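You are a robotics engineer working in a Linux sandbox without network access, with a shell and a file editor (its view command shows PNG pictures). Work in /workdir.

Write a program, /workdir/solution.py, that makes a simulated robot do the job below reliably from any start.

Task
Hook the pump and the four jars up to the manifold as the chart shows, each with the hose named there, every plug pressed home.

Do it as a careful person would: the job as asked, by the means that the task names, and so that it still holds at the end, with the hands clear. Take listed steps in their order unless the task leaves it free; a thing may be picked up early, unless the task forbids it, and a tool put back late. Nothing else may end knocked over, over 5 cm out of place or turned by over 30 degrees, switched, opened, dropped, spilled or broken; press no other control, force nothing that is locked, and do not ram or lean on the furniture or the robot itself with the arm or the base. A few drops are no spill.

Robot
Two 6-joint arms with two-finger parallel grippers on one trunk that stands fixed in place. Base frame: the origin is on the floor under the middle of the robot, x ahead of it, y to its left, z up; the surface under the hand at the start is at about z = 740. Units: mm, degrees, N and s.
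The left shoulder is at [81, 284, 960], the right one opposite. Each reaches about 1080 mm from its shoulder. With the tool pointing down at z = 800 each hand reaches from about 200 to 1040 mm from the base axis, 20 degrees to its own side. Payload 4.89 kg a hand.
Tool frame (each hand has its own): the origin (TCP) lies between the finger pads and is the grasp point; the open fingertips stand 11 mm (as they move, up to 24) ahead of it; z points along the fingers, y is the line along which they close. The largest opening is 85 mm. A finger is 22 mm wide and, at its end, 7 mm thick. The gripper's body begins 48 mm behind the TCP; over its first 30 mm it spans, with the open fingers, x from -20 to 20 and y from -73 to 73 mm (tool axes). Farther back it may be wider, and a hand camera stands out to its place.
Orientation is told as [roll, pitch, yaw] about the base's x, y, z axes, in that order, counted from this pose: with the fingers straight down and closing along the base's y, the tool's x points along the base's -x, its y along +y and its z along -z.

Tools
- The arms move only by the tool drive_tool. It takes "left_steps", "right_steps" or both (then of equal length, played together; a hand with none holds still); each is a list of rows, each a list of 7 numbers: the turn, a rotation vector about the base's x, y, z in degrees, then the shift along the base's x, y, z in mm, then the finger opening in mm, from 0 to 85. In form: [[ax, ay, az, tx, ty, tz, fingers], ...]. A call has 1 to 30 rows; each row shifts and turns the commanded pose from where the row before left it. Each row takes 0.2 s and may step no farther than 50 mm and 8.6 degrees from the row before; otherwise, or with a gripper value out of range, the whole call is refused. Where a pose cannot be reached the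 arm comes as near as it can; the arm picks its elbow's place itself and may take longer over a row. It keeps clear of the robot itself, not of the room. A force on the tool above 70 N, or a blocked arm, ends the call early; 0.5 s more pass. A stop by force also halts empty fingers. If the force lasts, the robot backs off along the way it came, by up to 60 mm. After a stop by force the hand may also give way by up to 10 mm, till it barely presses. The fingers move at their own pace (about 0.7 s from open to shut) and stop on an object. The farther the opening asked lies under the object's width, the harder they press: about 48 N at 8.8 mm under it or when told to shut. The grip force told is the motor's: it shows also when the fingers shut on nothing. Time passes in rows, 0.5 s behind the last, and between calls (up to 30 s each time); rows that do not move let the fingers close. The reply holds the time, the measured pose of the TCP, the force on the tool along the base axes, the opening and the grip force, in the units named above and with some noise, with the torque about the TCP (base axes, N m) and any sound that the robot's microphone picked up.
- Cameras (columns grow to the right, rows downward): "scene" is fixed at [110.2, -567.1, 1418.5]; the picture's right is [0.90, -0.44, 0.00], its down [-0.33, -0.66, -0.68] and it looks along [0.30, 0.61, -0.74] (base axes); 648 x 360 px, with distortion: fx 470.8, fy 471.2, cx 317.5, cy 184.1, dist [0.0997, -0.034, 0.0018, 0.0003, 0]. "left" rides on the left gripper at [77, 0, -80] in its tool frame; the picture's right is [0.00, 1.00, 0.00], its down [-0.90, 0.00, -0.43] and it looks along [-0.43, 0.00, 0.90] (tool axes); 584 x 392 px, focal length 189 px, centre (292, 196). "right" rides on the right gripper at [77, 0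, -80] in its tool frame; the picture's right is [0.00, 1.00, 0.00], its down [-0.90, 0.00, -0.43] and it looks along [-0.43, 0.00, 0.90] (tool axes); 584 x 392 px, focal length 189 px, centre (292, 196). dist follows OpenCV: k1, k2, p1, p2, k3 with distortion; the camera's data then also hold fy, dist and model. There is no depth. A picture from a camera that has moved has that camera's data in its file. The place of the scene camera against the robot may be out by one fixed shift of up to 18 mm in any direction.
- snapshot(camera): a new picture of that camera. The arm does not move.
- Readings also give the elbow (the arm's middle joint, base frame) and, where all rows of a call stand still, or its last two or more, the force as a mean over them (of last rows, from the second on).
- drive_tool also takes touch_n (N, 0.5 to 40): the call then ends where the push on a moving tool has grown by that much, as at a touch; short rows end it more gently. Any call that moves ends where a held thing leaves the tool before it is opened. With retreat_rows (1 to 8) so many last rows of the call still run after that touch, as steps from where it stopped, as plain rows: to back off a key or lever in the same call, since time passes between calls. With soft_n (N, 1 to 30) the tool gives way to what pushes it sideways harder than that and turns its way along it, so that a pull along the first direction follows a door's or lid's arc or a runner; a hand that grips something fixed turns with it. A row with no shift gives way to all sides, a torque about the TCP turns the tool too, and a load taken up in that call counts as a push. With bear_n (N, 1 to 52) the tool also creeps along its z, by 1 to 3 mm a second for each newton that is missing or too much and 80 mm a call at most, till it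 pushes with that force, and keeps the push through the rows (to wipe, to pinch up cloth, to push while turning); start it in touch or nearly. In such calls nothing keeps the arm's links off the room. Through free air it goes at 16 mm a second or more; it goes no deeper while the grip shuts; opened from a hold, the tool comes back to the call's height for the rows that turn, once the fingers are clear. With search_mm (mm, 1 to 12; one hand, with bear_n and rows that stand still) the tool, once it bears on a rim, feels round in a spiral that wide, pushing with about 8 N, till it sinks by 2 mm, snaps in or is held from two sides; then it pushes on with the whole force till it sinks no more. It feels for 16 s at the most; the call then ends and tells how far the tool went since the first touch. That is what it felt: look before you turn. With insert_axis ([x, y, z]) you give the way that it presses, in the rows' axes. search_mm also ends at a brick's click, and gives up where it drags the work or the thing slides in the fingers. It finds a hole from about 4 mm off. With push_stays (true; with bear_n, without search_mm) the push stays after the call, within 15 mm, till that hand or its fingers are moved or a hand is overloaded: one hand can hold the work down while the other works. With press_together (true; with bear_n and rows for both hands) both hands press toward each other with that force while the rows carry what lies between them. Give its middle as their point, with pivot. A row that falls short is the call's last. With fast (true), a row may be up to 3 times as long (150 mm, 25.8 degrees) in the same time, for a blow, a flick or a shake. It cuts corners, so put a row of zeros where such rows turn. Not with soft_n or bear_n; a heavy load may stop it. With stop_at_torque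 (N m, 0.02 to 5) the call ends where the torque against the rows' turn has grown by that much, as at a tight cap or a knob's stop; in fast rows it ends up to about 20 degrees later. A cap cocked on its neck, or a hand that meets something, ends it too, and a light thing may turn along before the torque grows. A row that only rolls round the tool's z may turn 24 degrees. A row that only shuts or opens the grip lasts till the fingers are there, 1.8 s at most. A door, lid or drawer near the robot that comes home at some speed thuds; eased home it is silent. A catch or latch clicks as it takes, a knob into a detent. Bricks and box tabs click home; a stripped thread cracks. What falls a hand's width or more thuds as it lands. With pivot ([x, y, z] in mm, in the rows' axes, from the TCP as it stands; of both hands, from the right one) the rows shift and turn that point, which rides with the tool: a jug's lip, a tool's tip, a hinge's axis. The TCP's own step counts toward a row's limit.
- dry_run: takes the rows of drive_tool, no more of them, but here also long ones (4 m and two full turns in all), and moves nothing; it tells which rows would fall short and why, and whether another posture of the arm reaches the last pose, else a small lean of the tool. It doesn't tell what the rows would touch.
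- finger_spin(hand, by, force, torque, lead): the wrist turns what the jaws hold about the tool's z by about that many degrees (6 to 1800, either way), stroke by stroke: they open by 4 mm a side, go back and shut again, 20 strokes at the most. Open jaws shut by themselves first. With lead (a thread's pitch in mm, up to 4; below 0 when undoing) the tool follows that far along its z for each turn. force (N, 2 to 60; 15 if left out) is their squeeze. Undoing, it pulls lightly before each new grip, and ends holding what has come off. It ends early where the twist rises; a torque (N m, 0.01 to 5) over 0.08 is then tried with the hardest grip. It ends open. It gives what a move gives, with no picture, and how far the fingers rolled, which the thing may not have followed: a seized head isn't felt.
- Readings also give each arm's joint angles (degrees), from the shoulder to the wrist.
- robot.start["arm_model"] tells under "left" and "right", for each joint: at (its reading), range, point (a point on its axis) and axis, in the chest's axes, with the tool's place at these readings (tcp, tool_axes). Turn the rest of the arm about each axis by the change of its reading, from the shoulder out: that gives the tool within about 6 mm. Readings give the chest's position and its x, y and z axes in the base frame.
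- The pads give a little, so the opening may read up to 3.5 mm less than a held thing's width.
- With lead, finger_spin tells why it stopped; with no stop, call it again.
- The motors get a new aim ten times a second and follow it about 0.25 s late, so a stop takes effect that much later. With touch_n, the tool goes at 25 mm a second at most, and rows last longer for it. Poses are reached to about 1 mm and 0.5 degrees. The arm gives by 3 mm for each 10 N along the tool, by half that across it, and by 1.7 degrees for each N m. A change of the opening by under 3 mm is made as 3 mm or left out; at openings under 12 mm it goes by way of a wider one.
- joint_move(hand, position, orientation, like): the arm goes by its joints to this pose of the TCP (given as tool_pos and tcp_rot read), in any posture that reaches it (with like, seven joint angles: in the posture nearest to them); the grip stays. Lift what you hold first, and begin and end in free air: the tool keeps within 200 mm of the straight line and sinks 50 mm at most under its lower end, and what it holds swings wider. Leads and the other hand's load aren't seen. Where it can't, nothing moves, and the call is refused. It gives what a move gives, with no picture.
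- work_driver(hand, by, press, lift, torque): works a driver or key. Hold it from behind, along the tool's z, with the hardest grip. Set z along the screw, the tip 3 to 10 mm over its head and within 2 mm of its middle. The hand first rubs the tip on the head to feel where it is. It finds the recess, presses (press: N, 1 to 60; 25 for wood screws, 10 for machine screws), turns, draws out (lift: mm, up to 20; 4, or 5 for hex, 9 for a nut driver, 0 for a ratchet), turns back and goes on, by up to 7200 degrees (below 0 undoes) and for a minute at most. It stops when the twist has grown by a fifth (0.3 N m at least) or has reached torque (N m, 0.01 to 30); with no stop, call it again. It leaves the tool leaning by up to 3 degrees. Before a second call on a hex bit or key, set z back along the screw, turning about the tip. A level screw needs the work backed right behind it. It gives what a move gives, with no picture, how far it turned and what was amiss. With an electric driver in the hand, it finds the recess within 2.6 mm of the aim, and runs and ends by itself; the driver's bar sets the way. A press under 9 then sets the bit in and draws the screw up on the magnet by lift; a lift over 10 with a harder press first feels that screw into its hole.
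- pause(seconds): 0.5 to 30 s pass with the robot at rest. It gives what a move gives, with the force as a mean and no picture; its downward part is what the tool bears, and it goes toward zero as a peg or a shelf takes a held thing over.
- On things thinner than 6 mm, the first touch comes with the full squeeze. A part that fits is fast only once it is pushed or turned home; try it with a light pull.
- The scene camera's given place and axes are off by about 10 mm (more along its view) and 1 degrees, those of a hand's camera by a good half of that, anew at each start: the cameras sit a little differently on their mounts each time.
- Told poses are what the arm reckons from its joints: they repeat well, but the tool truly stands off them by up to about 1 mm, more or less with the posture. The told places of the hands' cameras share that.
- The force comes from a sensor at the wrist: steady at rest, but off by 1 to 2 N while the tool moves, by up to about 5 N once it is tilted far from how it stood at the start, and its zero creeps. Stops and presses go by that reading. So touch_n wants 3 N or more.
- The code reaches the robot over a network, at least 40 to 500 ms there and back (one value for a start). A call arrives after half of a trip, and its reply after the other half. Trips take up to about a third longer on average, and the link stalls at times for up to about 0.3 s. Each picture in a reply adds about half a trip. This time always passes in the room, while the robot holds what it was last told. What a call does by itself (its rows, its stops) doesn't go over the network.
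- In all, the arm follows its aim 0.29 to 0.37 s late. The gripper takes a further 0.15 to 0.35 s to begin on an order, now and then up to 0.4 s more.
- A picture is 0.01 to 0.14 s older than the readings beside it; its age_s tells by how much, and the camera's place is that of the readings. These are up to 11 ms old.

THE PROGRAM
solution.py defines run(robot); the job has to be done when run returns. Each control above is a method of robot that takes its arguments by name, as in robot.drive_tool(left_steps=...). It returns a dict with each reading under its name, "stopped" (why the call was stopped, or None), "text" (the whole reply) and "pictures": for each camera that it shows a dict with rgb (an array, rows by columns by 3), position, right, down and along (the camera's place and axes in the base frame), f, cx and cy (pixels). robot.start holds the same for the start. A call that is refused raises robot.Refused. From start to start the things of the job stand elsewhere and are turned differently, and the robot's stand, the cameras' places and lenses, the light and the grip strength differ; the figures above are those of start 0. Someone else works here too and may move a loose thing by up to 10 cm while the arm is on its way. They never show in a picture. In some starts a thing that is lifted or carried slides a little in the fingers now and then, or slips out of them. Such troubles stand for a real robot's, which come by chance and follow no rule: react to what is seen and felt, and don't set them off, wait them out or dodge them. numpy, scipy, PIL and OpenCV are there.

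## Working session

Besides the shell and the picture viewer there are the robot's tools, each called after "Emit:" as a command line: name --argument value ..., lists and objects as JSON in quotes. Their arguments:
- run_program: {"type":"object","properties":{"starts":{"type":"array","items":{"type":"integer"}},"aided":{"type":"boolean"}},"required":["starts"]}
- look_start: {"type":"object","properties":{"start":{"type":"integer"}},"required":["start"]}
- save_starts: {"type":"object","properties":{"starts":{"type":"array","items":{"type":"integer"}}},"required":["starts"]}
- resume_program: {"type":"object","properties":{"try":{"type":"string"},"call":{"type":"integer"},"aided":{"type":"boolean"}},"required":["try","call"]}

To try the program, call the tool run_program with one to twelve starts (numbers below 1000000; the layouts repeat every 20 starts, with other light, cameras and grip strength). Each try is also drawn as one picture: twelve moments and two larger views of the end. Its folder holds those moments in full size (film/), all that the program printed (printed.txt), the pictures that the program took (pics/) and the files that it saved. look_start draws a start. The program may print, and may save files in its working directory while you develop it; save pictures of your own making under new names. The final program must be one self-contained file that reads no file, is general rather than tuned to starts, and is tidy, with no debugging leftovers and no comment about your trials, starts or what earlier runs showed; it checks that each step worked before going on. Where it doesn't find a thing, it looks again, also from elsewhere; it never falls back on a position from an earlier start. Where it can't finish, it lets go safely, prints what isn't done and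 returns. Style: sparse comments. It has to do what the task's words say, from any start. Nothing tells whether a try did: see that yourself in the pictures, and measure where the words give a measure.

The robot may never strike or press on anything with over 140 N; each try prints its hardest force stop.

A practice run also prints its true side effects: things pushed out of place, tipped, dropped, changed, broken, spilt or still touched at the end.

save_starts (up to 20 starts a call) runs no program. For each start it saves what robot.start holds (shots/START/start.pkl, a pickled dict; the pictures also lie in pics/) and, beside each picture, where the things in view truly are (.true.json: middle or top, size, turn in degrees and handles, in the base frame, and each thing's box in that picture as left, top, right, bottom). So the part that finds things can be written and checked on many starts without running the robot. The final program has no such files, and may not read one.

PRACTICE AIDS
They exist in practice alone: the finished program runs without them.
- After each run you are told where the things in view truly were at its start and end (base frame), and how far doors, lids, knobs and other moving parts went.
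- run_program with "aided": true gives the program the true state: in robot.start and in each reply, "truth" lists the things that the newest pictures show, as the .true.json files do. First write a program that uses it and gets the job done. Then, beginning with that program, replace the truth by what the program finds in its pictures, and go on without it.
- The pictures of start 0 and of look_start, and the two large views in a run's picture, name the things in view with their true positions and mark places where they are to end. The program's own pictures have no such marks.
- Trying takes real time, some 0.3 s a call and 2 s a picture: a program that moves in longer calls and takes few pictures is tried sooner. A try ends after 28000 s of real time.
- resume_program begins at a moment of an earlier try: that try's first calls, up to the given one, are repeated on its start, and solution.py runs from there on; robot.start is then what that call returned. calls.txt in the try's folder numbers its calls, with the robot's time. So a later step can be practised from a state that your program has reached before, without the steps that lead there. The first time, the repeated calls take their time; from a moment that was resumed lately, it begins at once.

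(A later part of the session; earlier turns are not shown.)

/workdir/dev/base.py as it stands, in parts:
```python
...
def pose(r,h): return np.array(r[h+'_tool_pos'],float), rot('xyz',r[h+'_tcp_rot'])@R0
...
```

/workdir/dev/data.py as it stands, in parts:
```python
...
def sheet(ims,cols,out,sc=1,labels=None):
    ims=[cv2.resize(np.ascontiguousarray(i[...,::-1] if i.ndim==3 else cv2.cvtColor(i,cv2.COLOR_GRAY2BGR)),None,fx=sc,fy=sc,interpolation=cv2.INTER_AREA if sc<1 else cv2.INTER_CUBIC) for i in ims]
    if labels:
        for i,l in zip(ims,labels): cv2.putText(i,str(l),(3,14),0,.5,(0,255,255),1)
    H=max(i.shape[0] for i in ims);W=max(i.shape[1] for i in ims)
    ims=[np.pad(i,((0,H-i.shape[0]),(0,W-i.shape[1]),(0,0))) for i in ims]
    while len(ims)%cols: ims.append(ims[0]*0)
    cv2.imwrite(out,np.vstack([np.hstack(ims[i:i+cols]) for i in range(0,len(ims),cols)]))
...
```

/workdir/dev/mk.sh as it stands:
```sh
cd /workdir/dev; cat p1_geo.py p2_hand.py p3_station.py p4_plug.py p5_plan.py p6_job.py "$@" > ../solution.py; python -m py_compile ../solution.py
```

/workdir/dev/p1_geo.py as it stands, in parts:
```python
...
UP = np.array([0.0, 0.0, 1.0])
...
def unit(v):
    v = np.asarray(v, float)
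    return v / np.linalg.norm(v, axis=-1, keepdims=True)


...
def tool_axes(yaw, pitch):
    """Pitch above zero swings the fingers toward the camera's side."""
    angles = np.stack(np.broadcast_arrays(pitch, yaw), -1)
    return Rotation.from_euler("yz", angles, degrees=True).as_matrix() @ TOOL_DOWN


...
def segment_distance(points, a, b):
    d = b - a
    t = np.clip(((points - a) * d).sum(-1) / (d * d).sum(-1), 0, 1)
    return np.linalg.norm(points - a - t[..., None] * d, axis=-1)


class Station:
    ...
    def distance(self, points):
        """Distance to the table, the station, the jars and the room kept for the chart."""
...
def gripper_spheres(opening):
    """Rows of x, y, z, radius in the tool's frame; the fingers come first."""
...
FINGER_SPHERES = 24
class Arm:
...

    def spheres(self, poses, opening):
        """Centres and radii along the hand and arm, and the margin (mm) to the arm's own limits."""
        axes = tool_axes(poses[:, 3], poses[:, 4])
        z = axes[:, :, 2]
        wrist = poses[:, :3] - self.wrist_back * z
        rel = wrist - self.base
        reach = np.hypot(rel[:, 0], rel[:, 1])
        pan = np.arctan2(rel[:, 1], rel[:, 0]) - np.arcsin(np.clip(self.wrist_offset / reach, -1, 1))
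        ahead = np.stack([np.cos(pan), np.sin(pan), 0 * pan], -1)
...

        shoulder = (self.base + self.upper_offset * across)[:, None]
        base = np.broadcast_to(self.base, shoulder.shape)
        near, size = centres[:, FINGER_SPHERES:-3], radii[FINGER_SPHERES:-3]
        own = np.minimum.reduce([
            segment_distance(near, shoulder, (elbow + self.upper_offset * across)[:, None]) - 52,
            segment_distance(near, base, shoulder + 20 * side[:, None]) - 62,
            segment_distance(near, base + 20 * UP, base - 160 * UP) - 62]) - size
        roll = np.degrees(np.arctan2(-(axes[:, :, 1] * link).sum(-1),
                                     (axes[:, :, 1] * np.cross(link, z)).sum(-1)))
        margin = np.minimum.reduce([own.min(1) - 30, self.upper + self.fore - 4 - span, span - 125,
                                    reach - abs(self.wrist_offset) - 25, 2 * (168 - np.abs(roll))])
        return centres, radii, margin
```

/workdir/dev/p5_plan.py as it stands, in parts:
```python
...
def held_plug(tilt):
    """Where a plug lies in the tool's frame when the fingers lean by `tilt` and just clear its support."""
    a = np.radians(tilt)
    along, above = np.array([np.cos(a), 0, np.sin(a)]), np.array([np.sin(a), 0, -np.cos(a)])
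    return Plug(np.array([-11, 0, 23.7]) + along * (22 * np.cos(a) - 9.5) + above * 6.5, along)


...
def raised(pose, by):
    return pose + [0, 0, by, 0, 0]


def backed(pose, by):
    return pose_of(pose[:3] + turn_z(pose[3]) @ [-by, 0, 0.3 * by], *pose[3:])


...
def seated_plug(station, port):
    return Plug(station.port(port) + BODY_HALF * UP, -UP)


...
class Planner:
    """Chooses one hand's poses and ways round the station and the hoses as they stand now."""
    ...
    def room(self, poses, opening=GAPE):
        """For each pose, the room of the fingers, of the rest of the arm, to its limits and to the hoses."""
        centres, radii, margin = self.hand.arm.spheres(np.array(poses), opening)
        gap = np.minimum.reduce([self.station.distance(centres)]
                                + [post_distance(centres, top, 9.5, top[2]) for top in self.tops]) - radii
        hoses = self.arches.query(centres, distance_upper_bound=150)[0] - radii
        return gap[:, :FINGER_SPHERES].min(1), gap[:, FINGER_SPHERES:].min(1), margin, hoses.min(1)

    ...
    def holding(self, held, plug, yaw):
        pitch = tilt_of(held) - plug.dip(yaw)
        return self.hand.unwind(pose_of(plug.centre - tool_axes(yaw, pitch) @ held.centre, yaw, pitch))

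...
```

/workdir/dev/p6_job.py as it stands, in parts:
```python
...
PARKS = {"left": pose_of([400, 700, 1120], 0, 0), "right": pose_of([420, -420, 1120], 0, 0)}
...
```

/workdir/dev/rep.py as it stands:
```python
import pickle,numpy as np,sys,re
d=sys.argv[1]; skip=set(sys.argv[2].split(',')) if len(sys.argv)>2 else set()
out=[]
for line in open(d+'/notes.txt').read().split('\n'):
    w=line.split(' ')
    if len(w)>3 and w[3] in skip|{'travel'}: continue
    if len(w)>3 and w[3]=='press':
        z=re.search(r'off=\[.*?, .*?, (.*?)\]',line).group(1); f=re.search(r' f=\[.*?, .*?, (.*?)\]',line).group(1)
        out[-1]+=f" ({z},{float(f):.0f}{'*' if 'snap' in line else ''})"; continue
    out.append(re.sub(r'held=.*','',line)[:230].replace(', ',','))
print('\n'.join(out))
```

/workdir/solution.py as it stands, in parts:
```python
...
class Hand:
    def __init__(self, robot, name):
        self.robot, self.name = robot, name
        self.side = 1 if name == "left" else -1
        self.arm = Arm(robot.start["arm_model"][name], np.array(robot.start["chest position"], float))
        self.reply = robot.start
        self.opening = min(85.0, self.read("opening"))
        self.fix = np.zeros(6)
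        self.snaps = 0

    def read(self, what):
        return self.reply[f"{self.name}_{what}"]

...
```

View /workdir/runs/010_start13/film.png

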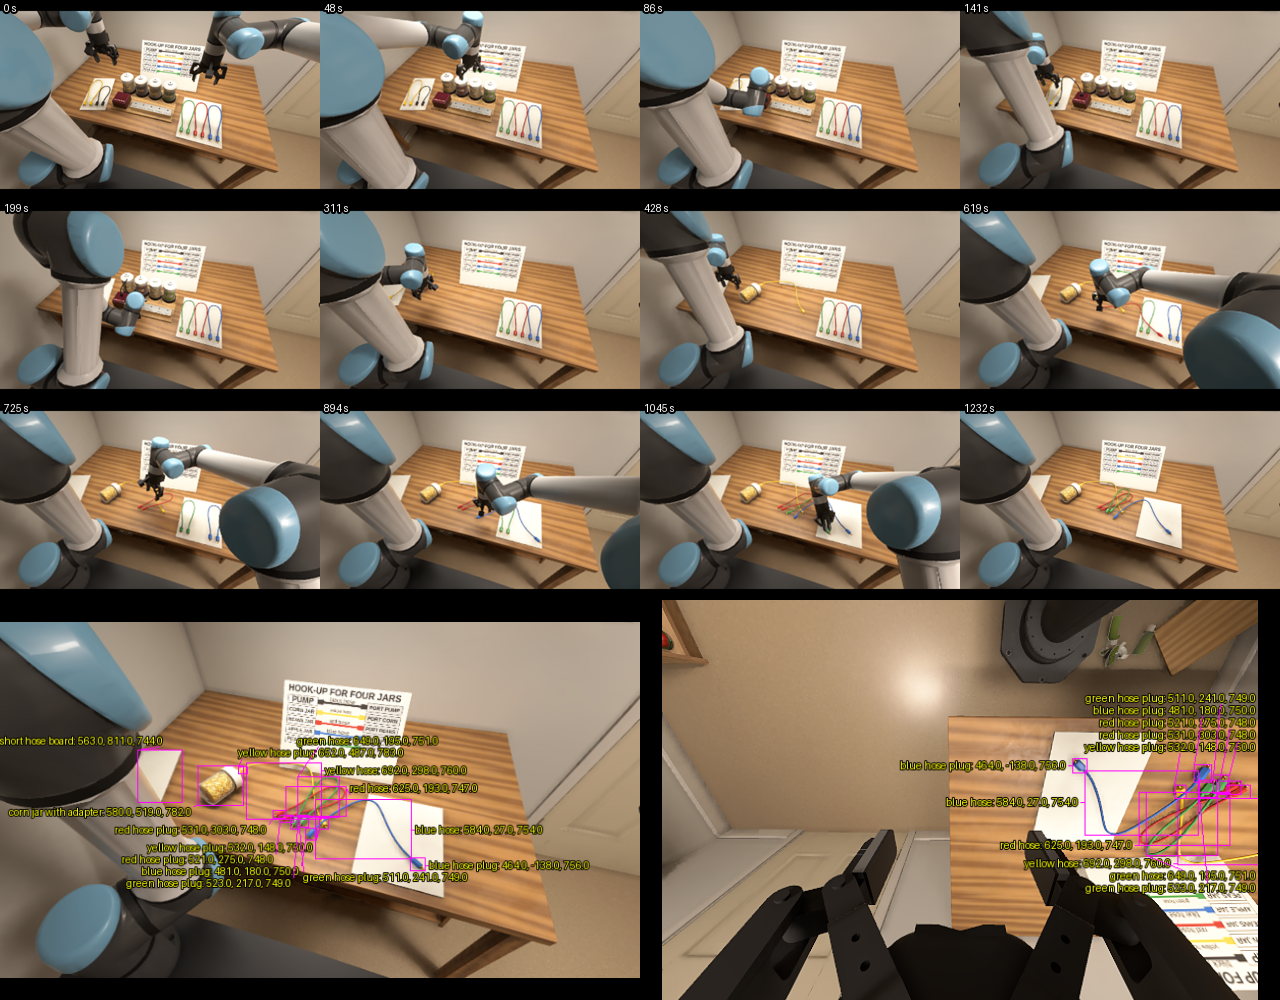

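```bash
cd /workdir; ls runs/010_start13; python dev/rep.py runs/010_start13 dry,closed,down | head -60; nproc; free -g
```

```text
calls.txt
film.png
notes.txt
printed.txt
solution.py
c12 t17 p4 calibrated n=30 views=3 origin=[593.0,273.8,740.6] yaw=-0.05 fix=[-1.2,2.0,-8.5,0.2,0.1,0.2]
c29 t48 p9 calibrated n=45 views=5 origin=[592.9,274.7,740.6] yaw=0.19 fix=[-3.0,-1.0,8.4,0.2,0.1,-0.2]
c38 t64 p12 found colour=black plugs=(([-109.6,300.6,16.0],16.3,-0.0,0.57),([-100.3,263.9,11.5],15.2,2.7,0.51))
c38 t64 p12 grasp best=(10.0,50,15.2) tilt=50
c42 t71 p13 pregrasp d=[-1.0,-0.7,-1.9] turn=-0.23 dip=-4.1 q=0.73
c46 t80 p14 seat port=pump turn=40.0 pitch=-40.0 cost=8.0
c49 t86 p15 over colour=black opening=18.5 slid=1.6 q=0.41 
c52 t94 p15 touch tap=(0,0) off=[-0.1,0.0,11.7,-0.3,-0.1] f=[0.2,-0.1,0.6] (11.9,11) (11.8,17)
c57 t101 p15 touch tap=(3,0) off=[2.8,2.1,10.9,-0.3,-0.2] f=[0.7,-0.2,0.4] (11.6,9) (9.3,13) (6.9,12) (6.1,18) (5.0,23) (4.8,34)
c68 t118 p15 shoulder off=[0.1,-0.1,6.4,0.0,0.0] (10.6,10) (9.8,20) (9.3,27) (6.5,30) (4.3,38*)
c78 t134 p16 seated port=pump stopped=None snapped=True
c88 t149 p19 found colour=black plugs=(([-123.6,292.1,21.8],-34.4,45.9,0.53))
c88 t149 p19 grasp best=(8.9,50,-34.4) tilt=50
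c92 t159 p20 pregrasp d=[4.7,-3.0,-1.8] turn=-1.4 dip=40.0 q=0.84
c96 t167 p21 seat port=PUMP port turn=30.0 pitch=-40.0 cost=6.0
c99 t174 p22 over colour=black opening=15.8 slid=5.7 q=0.4 
c102 t182 p22 touch tap=(0,0) off=[0.1,0.0,11.6,0.1,-0.1] f=[-0.8,0.6,-0.4] (11.9,10) (11.8,18)
c107 t189 p22 touch tap=(3,0) off=[3.8,2.5,9.3,-0.4,0.2] f=[0.3,0.2,-2.8] (11.1,5) (8.8,10) (7.4,15) (5.9,20) (2.3,24*)
c116 t203 p23 seated port=PUMP port stopped=None snapped=True
c126 t218 p26 found colour=yellow plugs=(([-129.4,373.2,16.0],14.9,-0.0,0.78),([-119.7,336.7,16.0],15.2,-0.0,0.68))
c126 t218 p26 grasp best=(9.8,50,15.2) tilt=50
c130 t225 p27 pregrasp d=[0.67,0.38,0.0] turn=-0.67 dip=-0.0 q=0.72
c134 t233 p28 seat port=corn jar turn=30.0 pitch=-40.0 cost=7.9
c137 t241 p29 over colour=yellow opening=18.5 slid=0.96 q=0.0 
c140 t248 p29 touch tap=(0,0) off=[0.3,0.1,9.5,0.1,-0.2] f=[0.7,0.4,-2.0] (11.9,8) (9.2,10) (8.5,16) (7.4,23) (6.3,29) (2.7,24*)
c150 t262 p30 seated port=corn jar stopped=stopped in row 4 (left hand): the force on the tool changed by as much as was asked; the commanded pose now lies on the row's line,as far along as the tool got snapped=True
c160 t278 p33 found colour=yellow plugs=()
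c168 t292 p35 heard what=thud
c169 t292 p36 found colour=yellow plugs=(([-117.2,497.5,16.0],158.5,-0.0,0.41))
c178 t311 p39 found colour=yellow plugs=(([75.1,289.4,71.8],-0.25,-17.0,0.34),([94.3,296.2,64.7],6.4,-20.6,0.31))
c187 t326 p42 found colour=yellow plugs=(([114.0,482.7,3.1],173.7,-10.4,0.35),([76.1,480.9,8.0],11.6,-0.0,0.31))
c196 t337 p45 found colour=yellow plugs=(([-115.3,496.1,16.0],-21.3,-0.0,0.78))
c196 t337 p45 grasp best=(2.3,50,-21.3) tilt=50
c200 t345 p46 pregrasp d=[0.69,0.46,0.0] turn=2.0 dip=-0.0 q=0.77
c204 t353 p47 seat port=CORN port turn=-0.0 pitch=-40.0 cost=0.0
c208 t365 p48 over colour=yellow opening=18.5 slid=2.4 q=0.26 
c211 t374 p48 touch tap=(0,0) off=[0.3,-0.4,-8.2,-0.3,0.0] f=[-0.3,0.1,-0.9] (8.2,-0) (3.4,-0) (-0.6,-0)
c219 t387 p48 shoulder off=[0.41,-0.8,-0.23,-0.4,0.2] (0.8,1) (-3.3,-0)
c226 t399 p49 seated port=CORN port stopped=None snapped=False
c226 t399 p49 TROUBLE text=the yellow plug didn't snap into the CORN port
c238 t419 p52 found colour=yellow plugs=()
c247 t435 p55 found colour=yellow plugs=()
c256 t446 p58 found colour=yellow plugs=()
c265 t458 p61 found colour=yellow plugs=(([68.6,208.9,45.9],155.0,3.3,0.35),([97.2,186.5,46.9],134.2,-10.3,0.32))
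c274 t470 p64 found colour=yellow plugs=()
c283 t487 p67 found colour=yellow plugs=(([-50.8,-131.6,8.0],47.8,-0.0,0.5),([-26.8,-115.5,8.0],57.8,-0.0,0.29))
c283 t487 p67 TROUBLE text=there is no room to take the yellow plug
c295 t507 p70 found colour=yellow plugs=(([-50.0,-130.0,8.0],46.2,-0.0,0.56))
c295 t507 p70 TROUBLE text=there is no room to take the yellow plug
c307 t525 p73 found colour=yellow plugs=(([-49.5,-129.5,8.0],46.5,-0.0,0.62))
c307 t525 p73 TROUBLE text=there is no room to take the yellow plug
c320 t549 p76 found colour=red plugs=(([-154.1,-379.8,16.0],-0.34,-0.0,0.79),([-154.0,-342.0,16.0],-0.25,-0.0,0.79))
c320 t549 p76 grasp best=(8.6,50,-0.25) tilt=50
c324 t557 p77 pregrasp d=[0.25,-0.3,0.0] turn=0.83 dip=-0.0 q=0.76
c328 t565 p78 seat port=BEANS port turn=0.0 pitch=-40.0 cost=6.8
c331 t571 p79 over colour=red opening=18.5 slid=1.5 q=0.41 
c334 t580 p79 touch tap=(0,0) off=[0.2,0.2,-7.9,-0.2,-0.4] f=[-0.1,0.1,0.3] (7.8,0) (3.5,0) (-0.7,0)
c342 t594 p79 shoulder off=[0.25,0.31,-0.11,0.0,0.0] (0.8,1) (-3.6,1)
c349 t605 p80 seated port=BEANS port stopped=None snapped=False
c349 t605 p80 TROUBLE text=the red plug didn't snap into the BEANS port
2
               total        used        free      shared  buff/cache   available
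Mem:               3           0           3           0           0           3
Swap:              0           0           0Exception ignored on flushing sys.stdout:
BrokenPipeError: [Errno 32] Broken pipe
```

```bash
cd /workdir; sed -n 146,172p runs/010_start13/calls.txt | cut -c1-260; grep -n "^c1[5-6][0-9] .* travel" runs/010_start13/notes.txt | cut -c1-300; cat runs/010_start13/printed.txt | head -20
```

```text
146 256.0 s drive_tool
147 257.3 s drive_tool
148 259.2 s drive_tool
149 261.8 s drive_tool
150 262.3 s snapshot
151 263.9 s dry_run
152 268.5 s drive_tool
153 270.4 s drive_tool
154 270.9 s snapshot
155 271.7 s dry_run
156 273.5 s drive_tool
157 274.0 s snapshot
158 274.8 s dry_run
159 278.3 s drive_tool
160 278.9 s snapshot
161 280.8 s dry_run
162 284.1 s drive_tool
163 284.6 s snapshot
164 285.3 s dry_run
165 287.0 s drive_tool
166 287.6 s snapshot
167 288.3 s dry_run
168 292.2 s drive_tool
169 292.7 s snapshot
170 294.5 s dry_run
171 298.5 s drive_tool
172 299.0 s snapshot
83:c151 t262 p30 travel way=([612.9, 395.4, 995.0, 30.5, -40.6], [552.9, 395.4, 995.0, 30.5, -40.6], [524.2, 697.6, 995.0, 0.2, 10.0], [524.2, 697.6, 847.8, 0.2, 10.0])
84:c155 t270 p31 travel way=([452.0, 647.7, 874.6, 0.2, -10.0])
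85:c158 t274 p32 travel way=([477.5, 685.8, 874.6, 80.2, -10.0])
87:c161 t278 p33 travel way=([511.5, 664.6, 874.6, 0.2, -10.0])
88:c164 t284 p34 travel way=([461.5, 564.6, 874.6, 0.2, -10.0])
89:c167 t287 p35 travel way=([458.4, 564.4, 869.5, -0.3, -12.5], [435.4, 619.9, 869.5, 39.9, -1.2], [532.3, 675.3, 869.5, 80.2, 10.0], [532.3, 675.3, 847.8, 80.2, 10.0])
[('yellow', ['CORN port']), ('red', ['BEANS port', 'beans jar']), ('blue', ['APPLE port', 'apple jar']), ('green', ['PEAS port', 'peas jar'])] 16
```

```bash
cd /workdir; for s in 2 9; do grep " dry " runs/010_start$s/notes.txt | cut -d' ' -f5- | cut -c1-170 | sort | uniq -c | sort -rn | head -4; grep -E " (seat|calibrated|TROUBLE) " runs/010_start$s/notes.txt | cut -c1-110 | awk '!s[$4$5$6$7]++' | head -18; done; cat dev/data.py dev/t_plan.py; ls shots
```

```text
      2 text=right hand would fall short: row 11, 12, 13, 14 (row 11: the arm would meet the other arm; short by 23.0 mm and 0.0 degrees; no clear posture reaches the last pose f
      2 text=right hand would fall short: row 11, 12, 13, 14 (row 11: the arm would meet the other arm; short by 12.0 mm and 0.0 degrees; no clear posture reaches the last pose f
      1 text=right hand would fall short: row 9, 10, 11, 12, 13 (row 9: the arm would meet the other arm; short by 25.0 mm and 11.0 degrees; no clear posture reaches the last pos
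      1 text=right hand would fall short: row 9, 10, 11, 12 (row 9: the arm would meet the other arm; short by 31.0 mm and 8.0 degrees; no clear posture reaches the last pose fro
c12 t14 p4 calibrated n=28 views=3 origin=[443.0, 324.6, 740.8] yaw=-0.21 fix=[-3.2, -0.1, 4.5, 0.2, 0.5, -0.3
c29 t39 p9 calibrated n=45 views=5 origin=[442.8, 324.7, 741.0] yaw=0.15 fix=[3.5, -1.5, 10.4, -0.2, 0.1, -0.0
c46 t66 p14 seat port=pump turn=80.0 pitch=-40.0 cost=16.0
c88 t131 p24 seat port=PUMP port turn=70.0 pitch=-40.0 cost=14.0
c122 t190 p31 seat port=corn jar turn=40.0 pitch=-35.0 cost=8.0
c165 t260 p38 seat port=CORN port turn=30.0 pitch=-40.0 cost=6.0
c200 t318 p45 seat port=BEANS port turn=-0.0 pitch=-40.0 cost=5.4
c208 t318 p45 TROUBLE text=the right hand has no way to [362. 318. 876.]
c232 t354 p50 seat port=BEANS port turn=0.0 pitch=-45.0 cost=2.6
c296 t428 p60 seat port=BEANS port turn=10.0 pitch=-35.0 cost=7.2
c328 t465 p65 seat port=APPLE port turn=0.0 pitch=-40.0 cost=4.9
c378 t537 p72 seat port=apple jar turn=120.0 pitch=-40.0 cost=7.0
c424 t606 p79 seat port=PEAS port turn=-10.0 pitch=-40.0 cost=2.0
      2 text=right hand would fall short: row 6, 7, 8, 9, 10, 11, 12 (row 6: the arm would meet the other arm; short by 10.0 mm and 1.0 degrees; no clear posture reaches the last
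      2 text=right hand would fall short: row 3, 4 (row 3: the arm would meet the other arm; short by 6.0 mm and 2.0 degrees; no clear posture reaches the last pose from here; it
      2 text=right hand would fall short: row 11, 12, 13, 14 (row 11: the arm would meet the other arm; short by 9.0 mm and 0.0 degrees; no clear posture reaches the last pose fr
      2 text=right hand would fall short: row 11, 12, 13 (row 11: the arm would meet the other arm; short by 51.0 mm and 0.0 degrees; no clear posture reaches the last pose from 
c16 t10 p3 calibrated n=19 views=2 origin=[428.9, 322.9, 740.3] yaw=1.4 fix=[0.7, -3.4, 3.4, -0.4, -0.6, 0.4]
c33 t31 p8 calibrated n=46 views=5 origin=[430.8, 323.6, 740.1] yaw=0.57 fix=[1.7, 4.5, 7.4, 0.5, -0.1, 0.3]
c50 t53 p13 seat port=pump turn=80.0 pitch=-40.0 cost=21.4
c75 t89 p18 TROUBLE text=there is no room to take the black plug
c132 t143 p36 TROUBLE text=no loose black plug is to be seen
c188 t202 p53 seat port=PUMP port turn=80.0 pitch=-30.0 cost=16.0
c225 t256 p60 seat port=corn jar turn=40.0 pitch=-35.0 cost=8.0
c258 t305 p67 seat port=CORN port turn=30.0 pitch=-40.0 cost=6.0
c294 t357 p74 seat port=BEANS port turn=-0.0 pitch=-40.0 cost=6.9
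c302 t357 p74 TROUBLE text=the right hand has no way to [348. 314. 875.]
c326 t386 p79 seat port=BEANS port turn=0.0 pitch=-45.0 cost=3.2
c390 t443 p89 seat port=BEANS port turn=10.0 pitch=-35.0 cost=8.5
c422 t472 p94 seat port=APPLE port turn=-0.0 pitch=-40.0 cost=9.1
c468 t528 p101 seat port=apple jar turn=120.0 pitch=-40.0 cost=7.1
c513 t585 p108 seat port=PEAS port turn=-10.0 pitch=-50.0 cost=2.6
import sys,pickle,glob; sys.path.insert(0,'/workdir/dev')
import numpy as np,cv2
def sheet(ims,cols,out,sc=1,labels=None):
    ims=[cv2.resize(np.ascontiguousarray(i[...,::-1] if i.ndim==3 else cv2.cvtColor(i,cv2.COLOR_GRAY2BGR)),None,fx=sc,fy=sc,interpolation=cv2.INTER_AREA if sc<1 else cv2.INTER_CUBIC) for i in ims]
    if labels:
        for i,l in zip(ims,labels): cv2.putText(i,str(l),(3,14),0,.5,(0,255,255),1)
    H=max(i.shape[0] for i in ims);W=max(i.shape[1] for i in ims)
    ims=[np.pad(i,((0,H-i.shape[0]),(0,W-i.shape[1]),(0,0))) for i in ims]
    while len(ims)%cols: ims.append(ims[0]*0)
    cv2.imwrite(out,np.vstack([np.hstack(ims[i:i+cols]) for i in range(0,len(ims),cols)]))
S=[0,1,2,3,4,5,6,7,9,13,14,19]
def log(s,run='005'): return pickle.load(open(f'/workdir/runs/{run}_start{s}/log.pkl','rb'))
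from data import *
import time
exec(''.join(open(f'/workdir/dev/{p}.py').read() for p in ('p1_geo','p2_hand','p3_station','p4_plug','p5_plan','p6_job')))
FIX=pickle.load(open('/tmp/fix.pkl','rb'))
class R: pass
for s in S:
    r=R(); r.start=pickle.load(open(f'/workdir/shots/{s}/start.pkl','rb')); hoses=[Hose(*l) for l in CHART]; out=[]; t=time.time()
    L=log(s)
    for hose in hoses:
        h=Hand(r,hose.hand); fix,o,yaw=FIX[s,h.name]; st=Station(o,yaw)
        T=np.unique([t['centre'] for l in L for t in l['truth'] if t['name']==hose.colour+' hose plug'],axis=0)
        T=sorted(T,key=lambda c:abs(st.local(c)[1])); ax=unit(np.cross(T[0]-T[1],UP)); ax*=-np.sign(ax[0])
        hose.loose=Plug(T[1],ax)
        for i,port in enumerate(hose.ports):
            p=Plug(T[i],turn_z(-h.side*50*i)@ax); pl=Planner(h,st,hoses); g=pl.grasps(p,hose,port)
            se=pl.seats(held_plug(g[0][1]),hose,port)
            out.append(f"{g[0][1]}/{se[0][1][3]-yaw:.0f}/{g[0][0]:.0f}" if se else 'NONE'); hose.seated.append(port)
    print(s,o[:2].round(),' '.join(out),round(time.time()-t,1))
0
1
10
11
12
13
14
15
16
17
18
19
2
3
4
5
6
7
8
9
```

```bash
cd /workdir; python dev/rep.py runs/010_start9 dry,closed,down 2>/dev/null | sed -n 1,32p | cut -c1-200; python - <<'E'
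import json,glob
for s in range(20):
    T={}
    for f in glob.glob(f'/workdir/shots/{s}/pics/*.true.json'):
        d=json.load(open(f)); d=d if isinstance(d,list) else d.get('things',d)
        for t in d: T.setdefault(t['name'],t)
    if s==0: print(list(T))
    k=[n for n in T if 'station' in n or 'manifold' in n or 'stand' in n]
    print(s,[(n[:14],[round(v) for v in T[n].get('centre',T[n].get('top',[0]))],T[n].get('turn',T[n].get('yaw'))) for n in k][:2])
E
```

```text
c16 t10 p3 calibrated n=19 views=2 origin=[428.9,322.9,740.3] yaw=1.4 fix=[0.7,-3.4,3.4,-0.4,-0.6,0.4]
c33 t31 p8 calibrated n=46 views=5 origin=[430.8,323.6,740.1] yaw=0.57 fix=[1.7,4.5,7.4,0.5,-0.1,0.3]
c42 t42 p11 found colour=black plugs=(([-125.2,287.8,16.0],3.3,-0.0,0.81),([-123.8,249.8,16.0],2.6,-0.0,0.81),([-117.5,274.5,54.8],-4.7,-32.9,0.3))
c42 t42 p11 grasp best=(51.3,50,2.6) tilt=50
c46 t48 p12 pregrasp d=[0.17,0.23,0.0] turn=0.21 dip=-0.0 q=0.77
c50 t53 p13 seat port=pump turn=80.0 pitch=-40.0 cost=21.4
c53 t60 p14 over colour=black opening=18.4 slid=0.94 q=0.45 
c56 t66 p14 touch tap=(0,0) off=[0.9,-0.0,9.8,-0.1,0.0] f=[0.5,0.5,-1.0] (11.9,9) (8.8,12) (8.1,19) (6.9,26) (5.1,30)
c65 t76 p15 seated port=pump stopped=None snapped=True
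c75 t89 p18 found colour=black plugs=(([-142.4,269.9,0.2],-60.4,-4.8,0.47))
c75 t89 p18 TROUBLE text=there is no room to take the black plug
c87 t103 p21 found colour=black plugs=()
c96 t110 p24 found colour=black plugs=()
c105 t118 p27 found colour=black plugs=(([-88.0,234.4,19.7],-131.7,54.4,0.44))
c114 t126 p30 found colour=black plugs=()
c123 t134 p33 found colour=black plugs=(([-127.2,329.5,16.0],12.2,-0.0,0.37))
c132 t143 p36 found colour=black plugs=(([44.7,-95.6,31.5],-12.2,-9.7,0.34),([34.1,108.1,26.1],166.9,12.4,0.33))
c132 t143 p36 TROUBLE text=no loose black plug is to be seen
c144 t158 p39 found colour=black plugs=(([-86.5,374.8,11.7],165.5,-11.6,0.3))
c153 t166 p42 found colour=black plugs=(([-92.0,368.9,30.1],-179.5,11.7,0.35),([-76.4,370.9,16.0],-175.1,-0.0,0.34))
c162 t173 p45 found colour=black plugs=()
c171 t181 p48 found colour=black plugs=(([-63.0,365.2,27.9],-149.9,53.5,0.32))
c180 t188 p51 found colour=black plugs=(([-70.1,366.7,23.0],-77.2,41.0,0.68),([-71.9,356.7,33.4],86.9,-19.3,0.34),([-65.6,357.0,8.0],101.5,-0.0,0.29))
c180 t188 p51 grasp best=(19.1,50,-77.2) tilt=60
c184 t196 p52 pregrasp d=[0.6,-0.4,-2.9] turn=-1.1 dip=34.5 q=0.72
c188 t202 p53 seat port=PUMP port turn=80.0 pitch=-30.0 cost=16.0
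c192 t212 p54 over colour=black opening=18.4 slid=3.4 q=0.44 
c195 t218 p54 touch tap=(0,0) off=[-0.5,0.1,11.0,0.2,-0.1] f=[0.1,-0.3,0.6] (11.9,14)
c199 t223 p54 touch tap=(3,0) off=[0.8,2.5,7.0,-0.1,0.3] f=[1.3,-0.2,-3.6] (10.9,6) (9.3,15) (5.9,17) (4.0,25*)
c207 t232 p55 seated port=PUMP port stopped=None snapped=True
c217 t245 p58 found colour=yellow plugs=(([-127.1,325.5,16.0],2.8,-0.0,0.92),([-128.3,363.5,16.0],0.26,-0.0,0.9),([-119.3,329.8,56.4],-1.7,-28.1,0.34))
c217 t245 p58 grasp best=(9.9,55,2.8) tilt=55
['black hose', 'black hose plug', 'yellow hose', 'yellow hose plug', 'red hose', 'red hose plug', 'blue hose', 'blue hose plug', 'green hose', 'green hose plug', 'corn jar with adapter']
0 []
1 []
2 []
3 []
4 []
5 []
6 []
7 []
8 []
9 []
10 []
11 []
12 []
13 []
14 []
15 []
16 []
17 []
18 []
19 []
```

```bash
cd /workdir; python - <<'E'
import json,glob,numpy as np
names=set()
for s in range(20):
    T={}
    for f in glob.glob(f'/workdir/shots/{s}/pics/*.true.json'):
        d=json.load(open(f)); d=d if isinstance(d,list) else d.get('things',d)
        for t in d: T.setdefault(t['name'],t); names.add(t['name'])
    if s==0: print(T['corn jar with adapter'])
    f=lambda n: [round(v) for v in T[n]['centre'][:2]] if n in T else None
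    print(s,f('corn jar with adapter'),[(c[0],f(c+' hose')) for c in ('black','yellow','red','blue','green')])
print(names)
E
```

```text
{'name': 'corn jar with adapter', 'centre': [489.0, 321.0, 825.0], 'size': [84.0, 84.0, 142.0], 'yaw': -86.0, 'tilt': 0, 'foot_top_z': [754.0, 896.0], 'box': [270, 5, 309, 68]}
0 [489, 321] [('b', [397, 460]), ('y', [426, 537]), ('r', [425, -212]), ('b', [413, -290]), ('g', [437, -134])]
1 [532, 368] [('b', [463, 496]), ('y', [493, 573]), ('r', [481, -139]), ('b', [481, -218]), ('g', [480, -60])]
2 None [('b', [419, 601]), ('y', [451, 677]), ('r', [455, -32]), ('b', [460, -111]), ('g', [449, 47])]
3 [537, 368] [('b', [429, 496]), ('y', [465, 571]), ('r', [492, -163]), ('b', [475, -240]), ('g', [507, -85])]
4 None [('b', [399, 452]), ('y', [424, 531]), ('r', [416, -176]), ('b', [415, -255]), ('g', [417, -97])]
5 [512, 368] [('b', [430, 505]), ('y', [460, 583]), ('r', [435, -122]), ('b', [441, -201]), ('g', [429, -43])]
6 None [('b', [414, 550]), ('y', [441, 629]), ('r', [453, -94]), ('b', [452, -173]), ('g', [453, -15])]
7 None [('b', [445, 387]), ('y', [476, 464]), ('r', [475, -232]), ('b', [471, -312]), ('g', [478, -153])]
8 None [('b', [514, 591]), ('y', [551, 666]), ('r', [548, -25]), ('b', [551, -104]), ('g', [544, 54])]
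9 None [('b', [402, 595]), ('y', [432, 673]), ('r', [436, -34]), ('b', [434, -113]), ('g', [438, 45])]
10 [554, 369] [('b', [437, 511]), ('y', [464, 589]), ('r', [475, -124]), ('b', [478, -203]), ('g', [471, -45])]
11 [554, 320] [('b', [434, 461]), ('y', [464, 539]), ('r', [502, -179]), ('b', [507, -258]), ('g', [496, -100])]
12 [604, 419] [('b', [498, 561]), ('y', [527, 639]), ('r', [536, -80]), ('b', [536, -159]), ('g', [536, -1])]
13 [654, 419] [('b', [581, 581]), ('y', [594, 663]), ('r', [571, -86]), ('b', [570, -165]), ('g', [571, -7])]
14 None [('b', [390, 500]), ('y', [419, 578]), ('r', [420, -142]), ('b', [421, -221]), ('g', [417, -63])]
15 [535, 417] [('b', [473, 574]), ('y', [487, 656]), ('r', [508, -87]), ('b', [509, -166]), ('g', [506, -8])]
16 [554, 419] [('b', [457, 548]), ('y', [485, 626]), ('r', [488, -101]), ('b', [477, -179]), ('g', [499, -22])]
17 [554, 369] [('b', [463, 505]), ('y', [487, 584]), ('r', [491, -160]), ('b', [480, -239]), ('g', [503, -82])]
18 [588, 367] [('b', [524, 523]), ('y', [544, 603]), ('r', [543, -162]), ('b', [528, -239]), ('g', [557, -84])]
19 [654, 319] [('b', [590, 491]), ('y', [598, 574]), ('r', [601, -190]), ('b', [595, -269]), ('g', [607, -111])]
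{'blue hose plug', 'black hose', 'red hose plug', 'green hose plug', 'peas jar with adapter', 'green hose', 'blue hose', 'yellow hose', 'red hose', 'yellow hose plug', 'black hose plug', 'corn jar with adapter'}
```

```bash
cd /workdir/dev; cp -r /workdir/dev /workdir/dev_bak1; python - <<'E'
import re
p=open('p1_geo.py').read()
p=p.replace('''        roll = np.degrees(np.arctan2(-(axes''','''        twin = self.base * [1, -1, 1]
        other = segment_distance(centres, twin + 20 * UP, twin - 160 * UP) - 62 - radii
        roll = np.degrees(np.arctan2(-(axes''')
p=p.replace('''        margin = np.minimum.reduce([own.min(1) - 30, self.upper + self.fore - 4 - span, span - 125,
                                    reach - abs(self.wrist_offset) - 25, 2 * (168 - np.abs(roll))])''','''        margin = np.minimum.reduce([own.min(1) - 30, other.min(1) - 30, self.upper + self.fore - 4 - span,
                                    span - 125, reach - abs(self.wrist_offset) - 25, 2 * (168 - np.abs(roll))])''')
open('p1_geo.py','w').write(p)
E
cat > t_oth.py <<'E'
from data import *
exec(''.join(open(f'/workdir/dev/{p}.py').read() for p in ('p1_geo','p2_hand','p3_station','p4_plug','p5_plan','p6_job')))
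class R: pass
for s,o,cases in ((2,[443,324.6,741],[('BEANS port',0,50),('BEANS port',0,45),('BEANS port',10,55),('APPLE port',0,50),('PEAS port',-10,50),('BEANS port',40,50),('BEANS port',60,50),('PEAS port',30,50)]),(9,[429,323,740],[('BEANS port',10,55),('APPLE port',0,50),('PEAS port',-10,40),('BEANS port',40,50),('BEANS port',60,50),('BEANS port',80,50),('PEAS port',40,50)])):
    r=R(); r.start=pickle.load(open(f'/workdir/shots/{s}/start.pkl','rb')); h=Hand(r,'right'); st=Station(o,0); pl=Planner(h,st,[])
    for port,yaw,tilt in cases:
        seat=pl.holding(held_plug(tilt),seated_plug(st,port),yaw)
        P=[raised(seat,62),seat,backed(seat,85)]
        print(s,port,yaw,tilt,[v.round() for v in pl.room(P)[1:3]])
E
python t_oth.py; grep -E " (dry|seat|seated) " ../runs/010_start2/notes.txt | sed -n '9,60p' | cut -c1-135 | awk '!s[$4$5$6$7$8$9$10$11$12$13$14$15$16$17$18$19$20$21$22$23$24$25$26$27]++' | head -24
```

```text
2 BEANS port 0 50 [array([91., 29., 91.]), array([ 58.,  34., -10.])]
2 BEANS port 0 45 [array([90., 28., 81.]), array([ 38.,  18., -22.])]
2 BEANS port 10 55 [array([91., 31., 87.]), array([93., 73., 38.])]
2 APPLE port 0 50 [array([91., 29., 91.]), array([170., 156., 132.])]
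2 PEAS port -10 50 [array([91., 29., 87.]), array([71., 49., -2.])]
2 BEANS port 40 50 [array([76., 29., 65.]), array([152., 146., 129.])]
2 BEANS port 60 50 [array([62., 29., 55.]), array([171., 171., 179.])]
2 PEAS port 30 50 [array([89., 29., 73.]), array([166., 157., 142.])]
9 BEANS port 10 55 [array([91., 31., 87.]), array([84., 63., 33.])]
9 APPLE port 0 50 [array([91., 29., 91.]), array([165., 151., 130.])]
9 PEAS port -10 40 [array([87., 25., 70.]), array([ 23.,   9., -29.])]
9 BEANS port 40 50 [array([76., 29., 65.]), array([141., 138., 120.])]
9 BEANS port 60 50 [array([62., 29., 55.]), array([160., 160., 170.])]
9 BEANS port 80 50 [array([41., 23., 43.]), array([181., 181., 220.])]
9 PEAS port 40 50 [array([82., 29., 65.]), array([168., 168., 159.])]
c200 t318 p45 seat port=BEANS port turn=-0.0 pitch=-40.0 cost=5.4
c201 t318 p45 dry text=right hand would fall short: row 8, 9, 10, 11 (row 8: the arm would meet the other arm; short by 35.0 mm and 10.
c202 t318 p45 dry text=right hand would fall short: row 8, 9, 10 (row 8: the arm would meet the other arm; short by 20.0 mm and 5.0 deg
c203 t318 p45 dry text=right hand would fall short: row 8, 9, 10, 11 (row 8: the arm would meet the other arm; short by 32.0 mm and 9.0
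c204 t318 p45 dry text=right hand would fall short: row 11, 12, 13, 14 (row 11: the arm would meet the other arm; short by 22.0 mm and 
c205 t318 p45 dry text=right hand would fall short: row 9, 10, 11 (row 9: the arm would meet the other arm; short by 17.0 mm and 4.0 de
c206 t318 p45 dry text=right hand would fall short: row 9, 10, 11, 12 (row 9: the arm would meet the other arm; short by 31.0 mm and 8.
c207 t318 p45 dry text=right hand would fall short: row 12, 13, 14, 15 (row 12: the arm would meet the other arm; short by 20.0 mm and 
c208 t318 p45 dry text=right hand would fall short: row 8, 9, 10, 11, 12, 13 (row 8: the arm would meet the other arm; short by 51.0 mm
c232 t354 p50 seat port=BEANS port turn=0.0 pitch=-45.0 cost=2.6
c233 t354 p50 dry text=right hand would fall short: row 8, 9, 10, 11 (row 8: the arm would meet the other arm; short by 42.0 mm and 11.
c234 t354 p50 dry text=right hand would fall short: row 8, 9, 10 (row 8: the arm would meet the other arm; short by 33.0 mm and 8.0 deg
c235 t354 p50 dry text=right hand would fall short: row 8, 9, 10, 11 (row 8: the arm would meet the other arm; short by 39.0 mm and 11.
c236 t354 p50 dry text=right hand would fall short: row 10, 11, 12, 13 (row 10: the arm would meet the other arm; short by 10.0 mm and 
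c237 t354 p50 dry text=right hand would fall short: row 7, 8, 9, 10, 11, 12 (row 7: the arm would meet the other arm; short by 57.0 mm 
c238 t354 p50 dry text=right hand would fall short: row 11, 12, 13, 14 (row 11: the arm would meet the other arm; short by 23.0 mm and 
c240 t354 p50 dry text=right hand would fall short: row 9, 10, 11 (row 9: the arm would meet the other arm; short by 30.0 mm and 8.0 de
c264 t390 p55 seat port=BEANS port turn=-0.0 pitch=-50.0 cost=1.2
c265 t390 p55 dry text=right hand would fall short: row 7, 8, 9, 10, 11 (row 7: the arm would meet the other arm; short by 5.0 mm and 1
c267 t390 p55 dry text=right hand would fall short: row 8, 9, 10 (row 8: the arm would meet the other arm; short by 42.0 mm and 11.0 de
c268 t390 p55 dry text=right hand would fall short: row 8, 9, 10, 11 (row 8: the arm would meet the other arm; short by 46.0 mm and 12.
c269 t390 p55 dry text=right hand would fall short: row 10, 11, 12, 13 (row 10: the arm would meet the other arm; short by 9.0 mm and 5
c272 t390 p55 dry text=right hand would fall short: row 9, 10, 11 (row 9: the arm would meet the other arm; short by 40.0 mm and 10.0 d
c296 t428 p60 seat port=BEANS port turn=10.0 pitch=-35.0 cost=7.2
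```

```bash
cd /workdir/dev; python - <<'E'
p=open('p1_geo.py').read()
i=p.index('    def spheres(self, poses, opening):')
p=p[:i]+'''    def joints(self, poses):
        """The wrist, the joint before it, the elbow and the level direction of the elbow's axis."""
        z = tool_axes(poses[:, 3], poses[:, 4])[:, :, 2]
        wrist = poses[:, :3] - self.wrist_back * z
        rel = wrist - self.base
        pan = np.arctan2(rel[:, 1], rel[:, 0]) - np.arcsin(np.clip(self.wrist_offset / np.hypot(*rel.T[:2]), -1, 1))
        ahead = np.stack([np.cos(pan), np.sin(pan), 0 * pan], -1)
        across = np.cross(UP, ahead)
        knee = wrist - self.wrist_link * unit(np.cross(z, across))
        x, h = ((knee - self.base) * ahead).sum(-1), knee[:, 2] - self.base[2]
        span = np.hypot(x, h)
        lift = np.arctan2(h, x) + np.arccos(np.clip(
            (self.upper ** 2 + span ** 2 - self.fore ** 2) / (2 * self.upper * span), -1, 1))
        elbow = self.base + self.upper * (np.cos(lift)[:, None] * ahead + np.sin(lift)[:, None] * UP)
        return wrist, knee, elbow, across

    def inner_distance(self, points, poses):
        """From the points of each pose to the base, the shoulder and the upper arm at that pose."""
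        _, _, elbow, across = (v[:, None] for v in self.joints(poses))
        shoulder = self.base + self.upper_offset * across
        return np.minimum.reduce([
            segment_distance(points, shoulder, elbow + self.upper_offset * across) - 52,
            segment_distance(points, self.base, shoulder + 20 * np.sign(self.wrist_offset) * across) - 62,
            segment_distance(points, self.base + 20 * UP, self.base - 160 * UP) - 62])

    def spheres(self, poses, opening):
        """Centres and radii along the hand and arm, and the margin (mm) to the arm's own limits."""
        axes = tool_axes(poses[:, 3], poses[:, 4])
        z = axes[:, :, 2]
        wrist, knee, elbow, across = self.joints(poses)
        link, side = unit(wrist - knee), np.sign(self.wrist_offset) * across
        fore_start = elbow + self.fore_offset * across
        fore_end = knee + (self.fore_offset - self.wrist_offset) * across
        parts = [(wrist + 70 * z, 44), (wrist + 35 * z, 44), (wrist, 46), (wrist - 25 * z, 44),
                 (wrist - 50 * link, 44), (knee, 46), (knee - 20 * link, 44), (knee - 60 * side, 44),
                 (fore_end, 46), (fore_end - 25 * side, 44)]
        parts += [(fore_end + t * (fore_start - fore_end), 42) for t in (0.15, 0.3, 0.45)]
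        grip = gripper_spheres(opening)
        centres = np.concatenate([poses[:, None, :3] + np.einsum("nij,kj->nki", axes, grip[:, :3]),
                                  np.stack([c for c, _ in parts], 1)], 1)
        radii = np.concatenate([grip[:, 3], [r for _, r in parts]])

        own = (self.inner_distance(centres, poses) - radii)[:, FINGER_SPHERES:-3].min(1)
        span = np.linalg.norm(knee - self.wrist_offset * across - self.base, axis=1)
        reach = np.linalg.norm((wrist - self.base)[:, :2], axis=1)
        roll = np.degrees(np.arctan2(-(axes[:, :, 1] * link).sum(-1),
                                     (axes[:, :, 1] * np.cross(link, z)).sum(-1)))
        margin = np.minimum.reduce([own - 30, self.upper + self.fore - 4 - span, span - 125,
                                    reach - abs(self.wrist_offset) - 25, 2 * (168 - np.abs(roll))])
        return centres, radii, margin
'''
open('p1_geo.py','w').write(p)

p=open('p2_hand.py').read()
p=p.replace("        self.snaps = 0\n","        self.snaps = 0\n        self.other = None\n")
open('p2_hand.py','w').write(p)

p=open('p5_plan.py').read()
p=p.replace('''        gap = np.minimum.reduce([self.station.distance(centres)]''','''        other = self.hand.other
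        apart = other.arm.inner_distance(centres[:, FINGER_SPHERES:], other.pose()[None]) - radii[FINGER_SPHERES:]
        margin = np.minimum(margin, apart.min(1) - 35)
        gap = np.minimum.reduce([self.station.distance(centres)]''')
open('p5_plan.py','w').write(p)

p=open('t_oth.py').read()
p=p.replace("st=Station(o,0);","h.other=Hand(r,'left'); h.other.pose=lambda:PARKS['left']; st=Station(o,0);")
open('t_oth.py','w').write(p)
E
python t_oth.py
```

```text
2 BEANS port 0 50 [array([91., 29., 91.]), array([-104., -104., -110.])]
2 BEANS port 0 45 [array([90., 28., 81.]), array([-117., -114., -106.])]
2 BEANS port 10 55 [array([91., 31., 87.]), array([-69., -70., -87.])]
2 APPLE port 0 50 [array([91., 29., 91.]), array([36., 35., 30.])]
2 PEAS port -10 50 [array([91., 29., 87.]), array([ -90.,  -87., -100.])]
2 BEANS port 40 50 [array([76., 29., 65.]), array([-4., -8., -8.])]
2 BEANS port 60 50 [array([62., 29., 55.]), array([12., 36., 40.])]
2 PEAS port 30 50 [array([89., 29., 73.]), array([10., 12., 10.])]
9 BEANS port 10 55 [array([91., 31., 87.]), array([-79., -79., -87.])]
9 APPLE port 0 50 [array([91., 29., 91.]), array([36., 35., 29.])]
9 PEAS port -10 40 [array([87., 25., 70.]), array([-97., -99., -83.])]
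9 BEANS port 40 50 [array([76., 29., 65.]), array([-17., -15., -11.])]
9 BEANS port 60 50 [array([62., 29., 55.]), array([ 0., 27., 36.])]
9 BEANS port 80 50 [array([41., 23., 43.]), array([24., 48., 80.])]
9 PEAS port 40 50 [array([82., 29., 65.]), array([ 8., 29., 33.])]
```

```bash
cd /workdir/dev; cat > t_oth2.py <<'E'
from data import *
exec(''.join(open(f'/workdir/dev/{p}.py').read() for p in ('p1_geo','p2_hand','p3_station','p4_plug','p5_plan','p6_job')))
class R: pass
r=R(); r.start=pickle.load(open(f'/workdir/shots/9/start.pkl','rb')); h=Hand(r,'right'); o=h.other=Hand(r,'left'); st=Station([429,323,740],0); pl=Planner(h,st,[])
print({k:np.round(v) for k,v in vars(h.arm).items()},{k:np.round(v) for k,v in vars(o.arm).items()})
seat=pl.holding(held_plug(50),seated_plug(st,'BEANS port'),0)
print([v.round(1) for v in h.arm.joints(seat[None])])
for park in ([400,700,1120,0,0],[300,750,1150,40,0],[200,750,1200,60,0],[100,750,1200,90,0],[450,750,1300,0,0],[550,750,1200,0,0],[300,600,1200,0,0],[350,800,1050,0,0]):
    park=np.array(park,float); o.pose=lambda:park
    out=[]
    for yaw in (0,20,40,60):
        seat=pl.holding(held_plug(50),seated_plug(st,'BEANS port'),yaw)
        out.append(pl.room([raised(seat,62),seat,backed(seat,85)])[2].min().round())
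    print(park,o.arm.joints(park[None])[2].round(),out)
E
python t_oth2.py
```

```text
{'base': array([  60., -420.,  960.]), 'upper_offset': np.float64(138.0), 'fore_offset': np.float64(7.0), 'wrist_offset': np.float64(134.0), 'upper': np.float64(425.0), 'fore': np.float64(392.0), 'wrist_back': np.float64(242.0), 'wrist_link': np.float64(100.0)} {'base': array([ 60., 420., 960.]), 'upper_offset': np.float64(-138.0), 'fore_offset': np.float64(-7.0), 'wrist_offset': np.float64(-134.0), 'upper': np.float64(425.0), 'fore': np.float64(392.0), 'wrist_back': np.float64(242.0), 'wrist_link': np.float64(100.0)}
[array([[192.3, 316. , 999.1]]), array([[158.7, 226.2, 971. ]]), array([[ 177.9, -104.7, 1219.4]]), array([[-0.9,  0.4,  0. ]])]
[ 400.  700. 1120.    0.    0.] [[  21.  359. 1379.]] [np.float64(-115.0), np.float64(-64.0), np.float64(-17.0), np.float64(0.0)]
[ 300.  750. 1150.   40.    0.] [[  29.  318. 1372.]] [np.float64(-97.0), np.float64(-36.0), np.float64(-13.0), np.float64(10.0)]
[ 200.  750. 1200.   60.    0.] [[  57.  270. 1358.]] [np.float64(-75.0), np.float64(-18.0), np.float64(15.0), np.float64(38.0)]
[ 100.  750. 1200.   90.    0.] [[ 111.  251. 1347.]] [np.float64(-40.0), np.float64(13.0), np.float64(60.0), np.float64(83.0)]
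[ 450.  750. 1300.    0.    0.] [[  79.  448. 1384.]] [np.float64(-110.0), np.float64(-66.0), np.float64(-17.0), np.float64(1.0)]
[ 550.  750. 1200.    0.    0.] [[ 121.  485. 1376.]] [np.float64(-124.0), np.float64(-73.0), np.float64(-21.0), np.float64(8.0)]
[ 300.  600. 1200.    0.    0.] [[ -33.  234. 1331.]] [np.float64(-117.0), np.float64(-75.0), np.float64(-19.0), np.float64(1.0)]
[ 350.  800. 1050.    0.    0.] [[  52.  399. 1384.]] [np.float64(-92.0), np.float64(-42.0), np.float64(-17.0), np.float64(5.0)]
```

```bash
cd /workdir/dev; python - <<'E'
from data import *
ims=[];lab=[]
for s in (9,2,13,7):
    st=pickle.load(open(f'/workdir/shots/{s}/start.pkl','rb'))
    ims.append(np.asarray(st['pictures']['left']['rgb'])); lab.append(f"{s} {st['left_tool_pos']}")
sheet(ims,2,'/tmp/a.png',1,lab)
E
```

```text
(no output)
```

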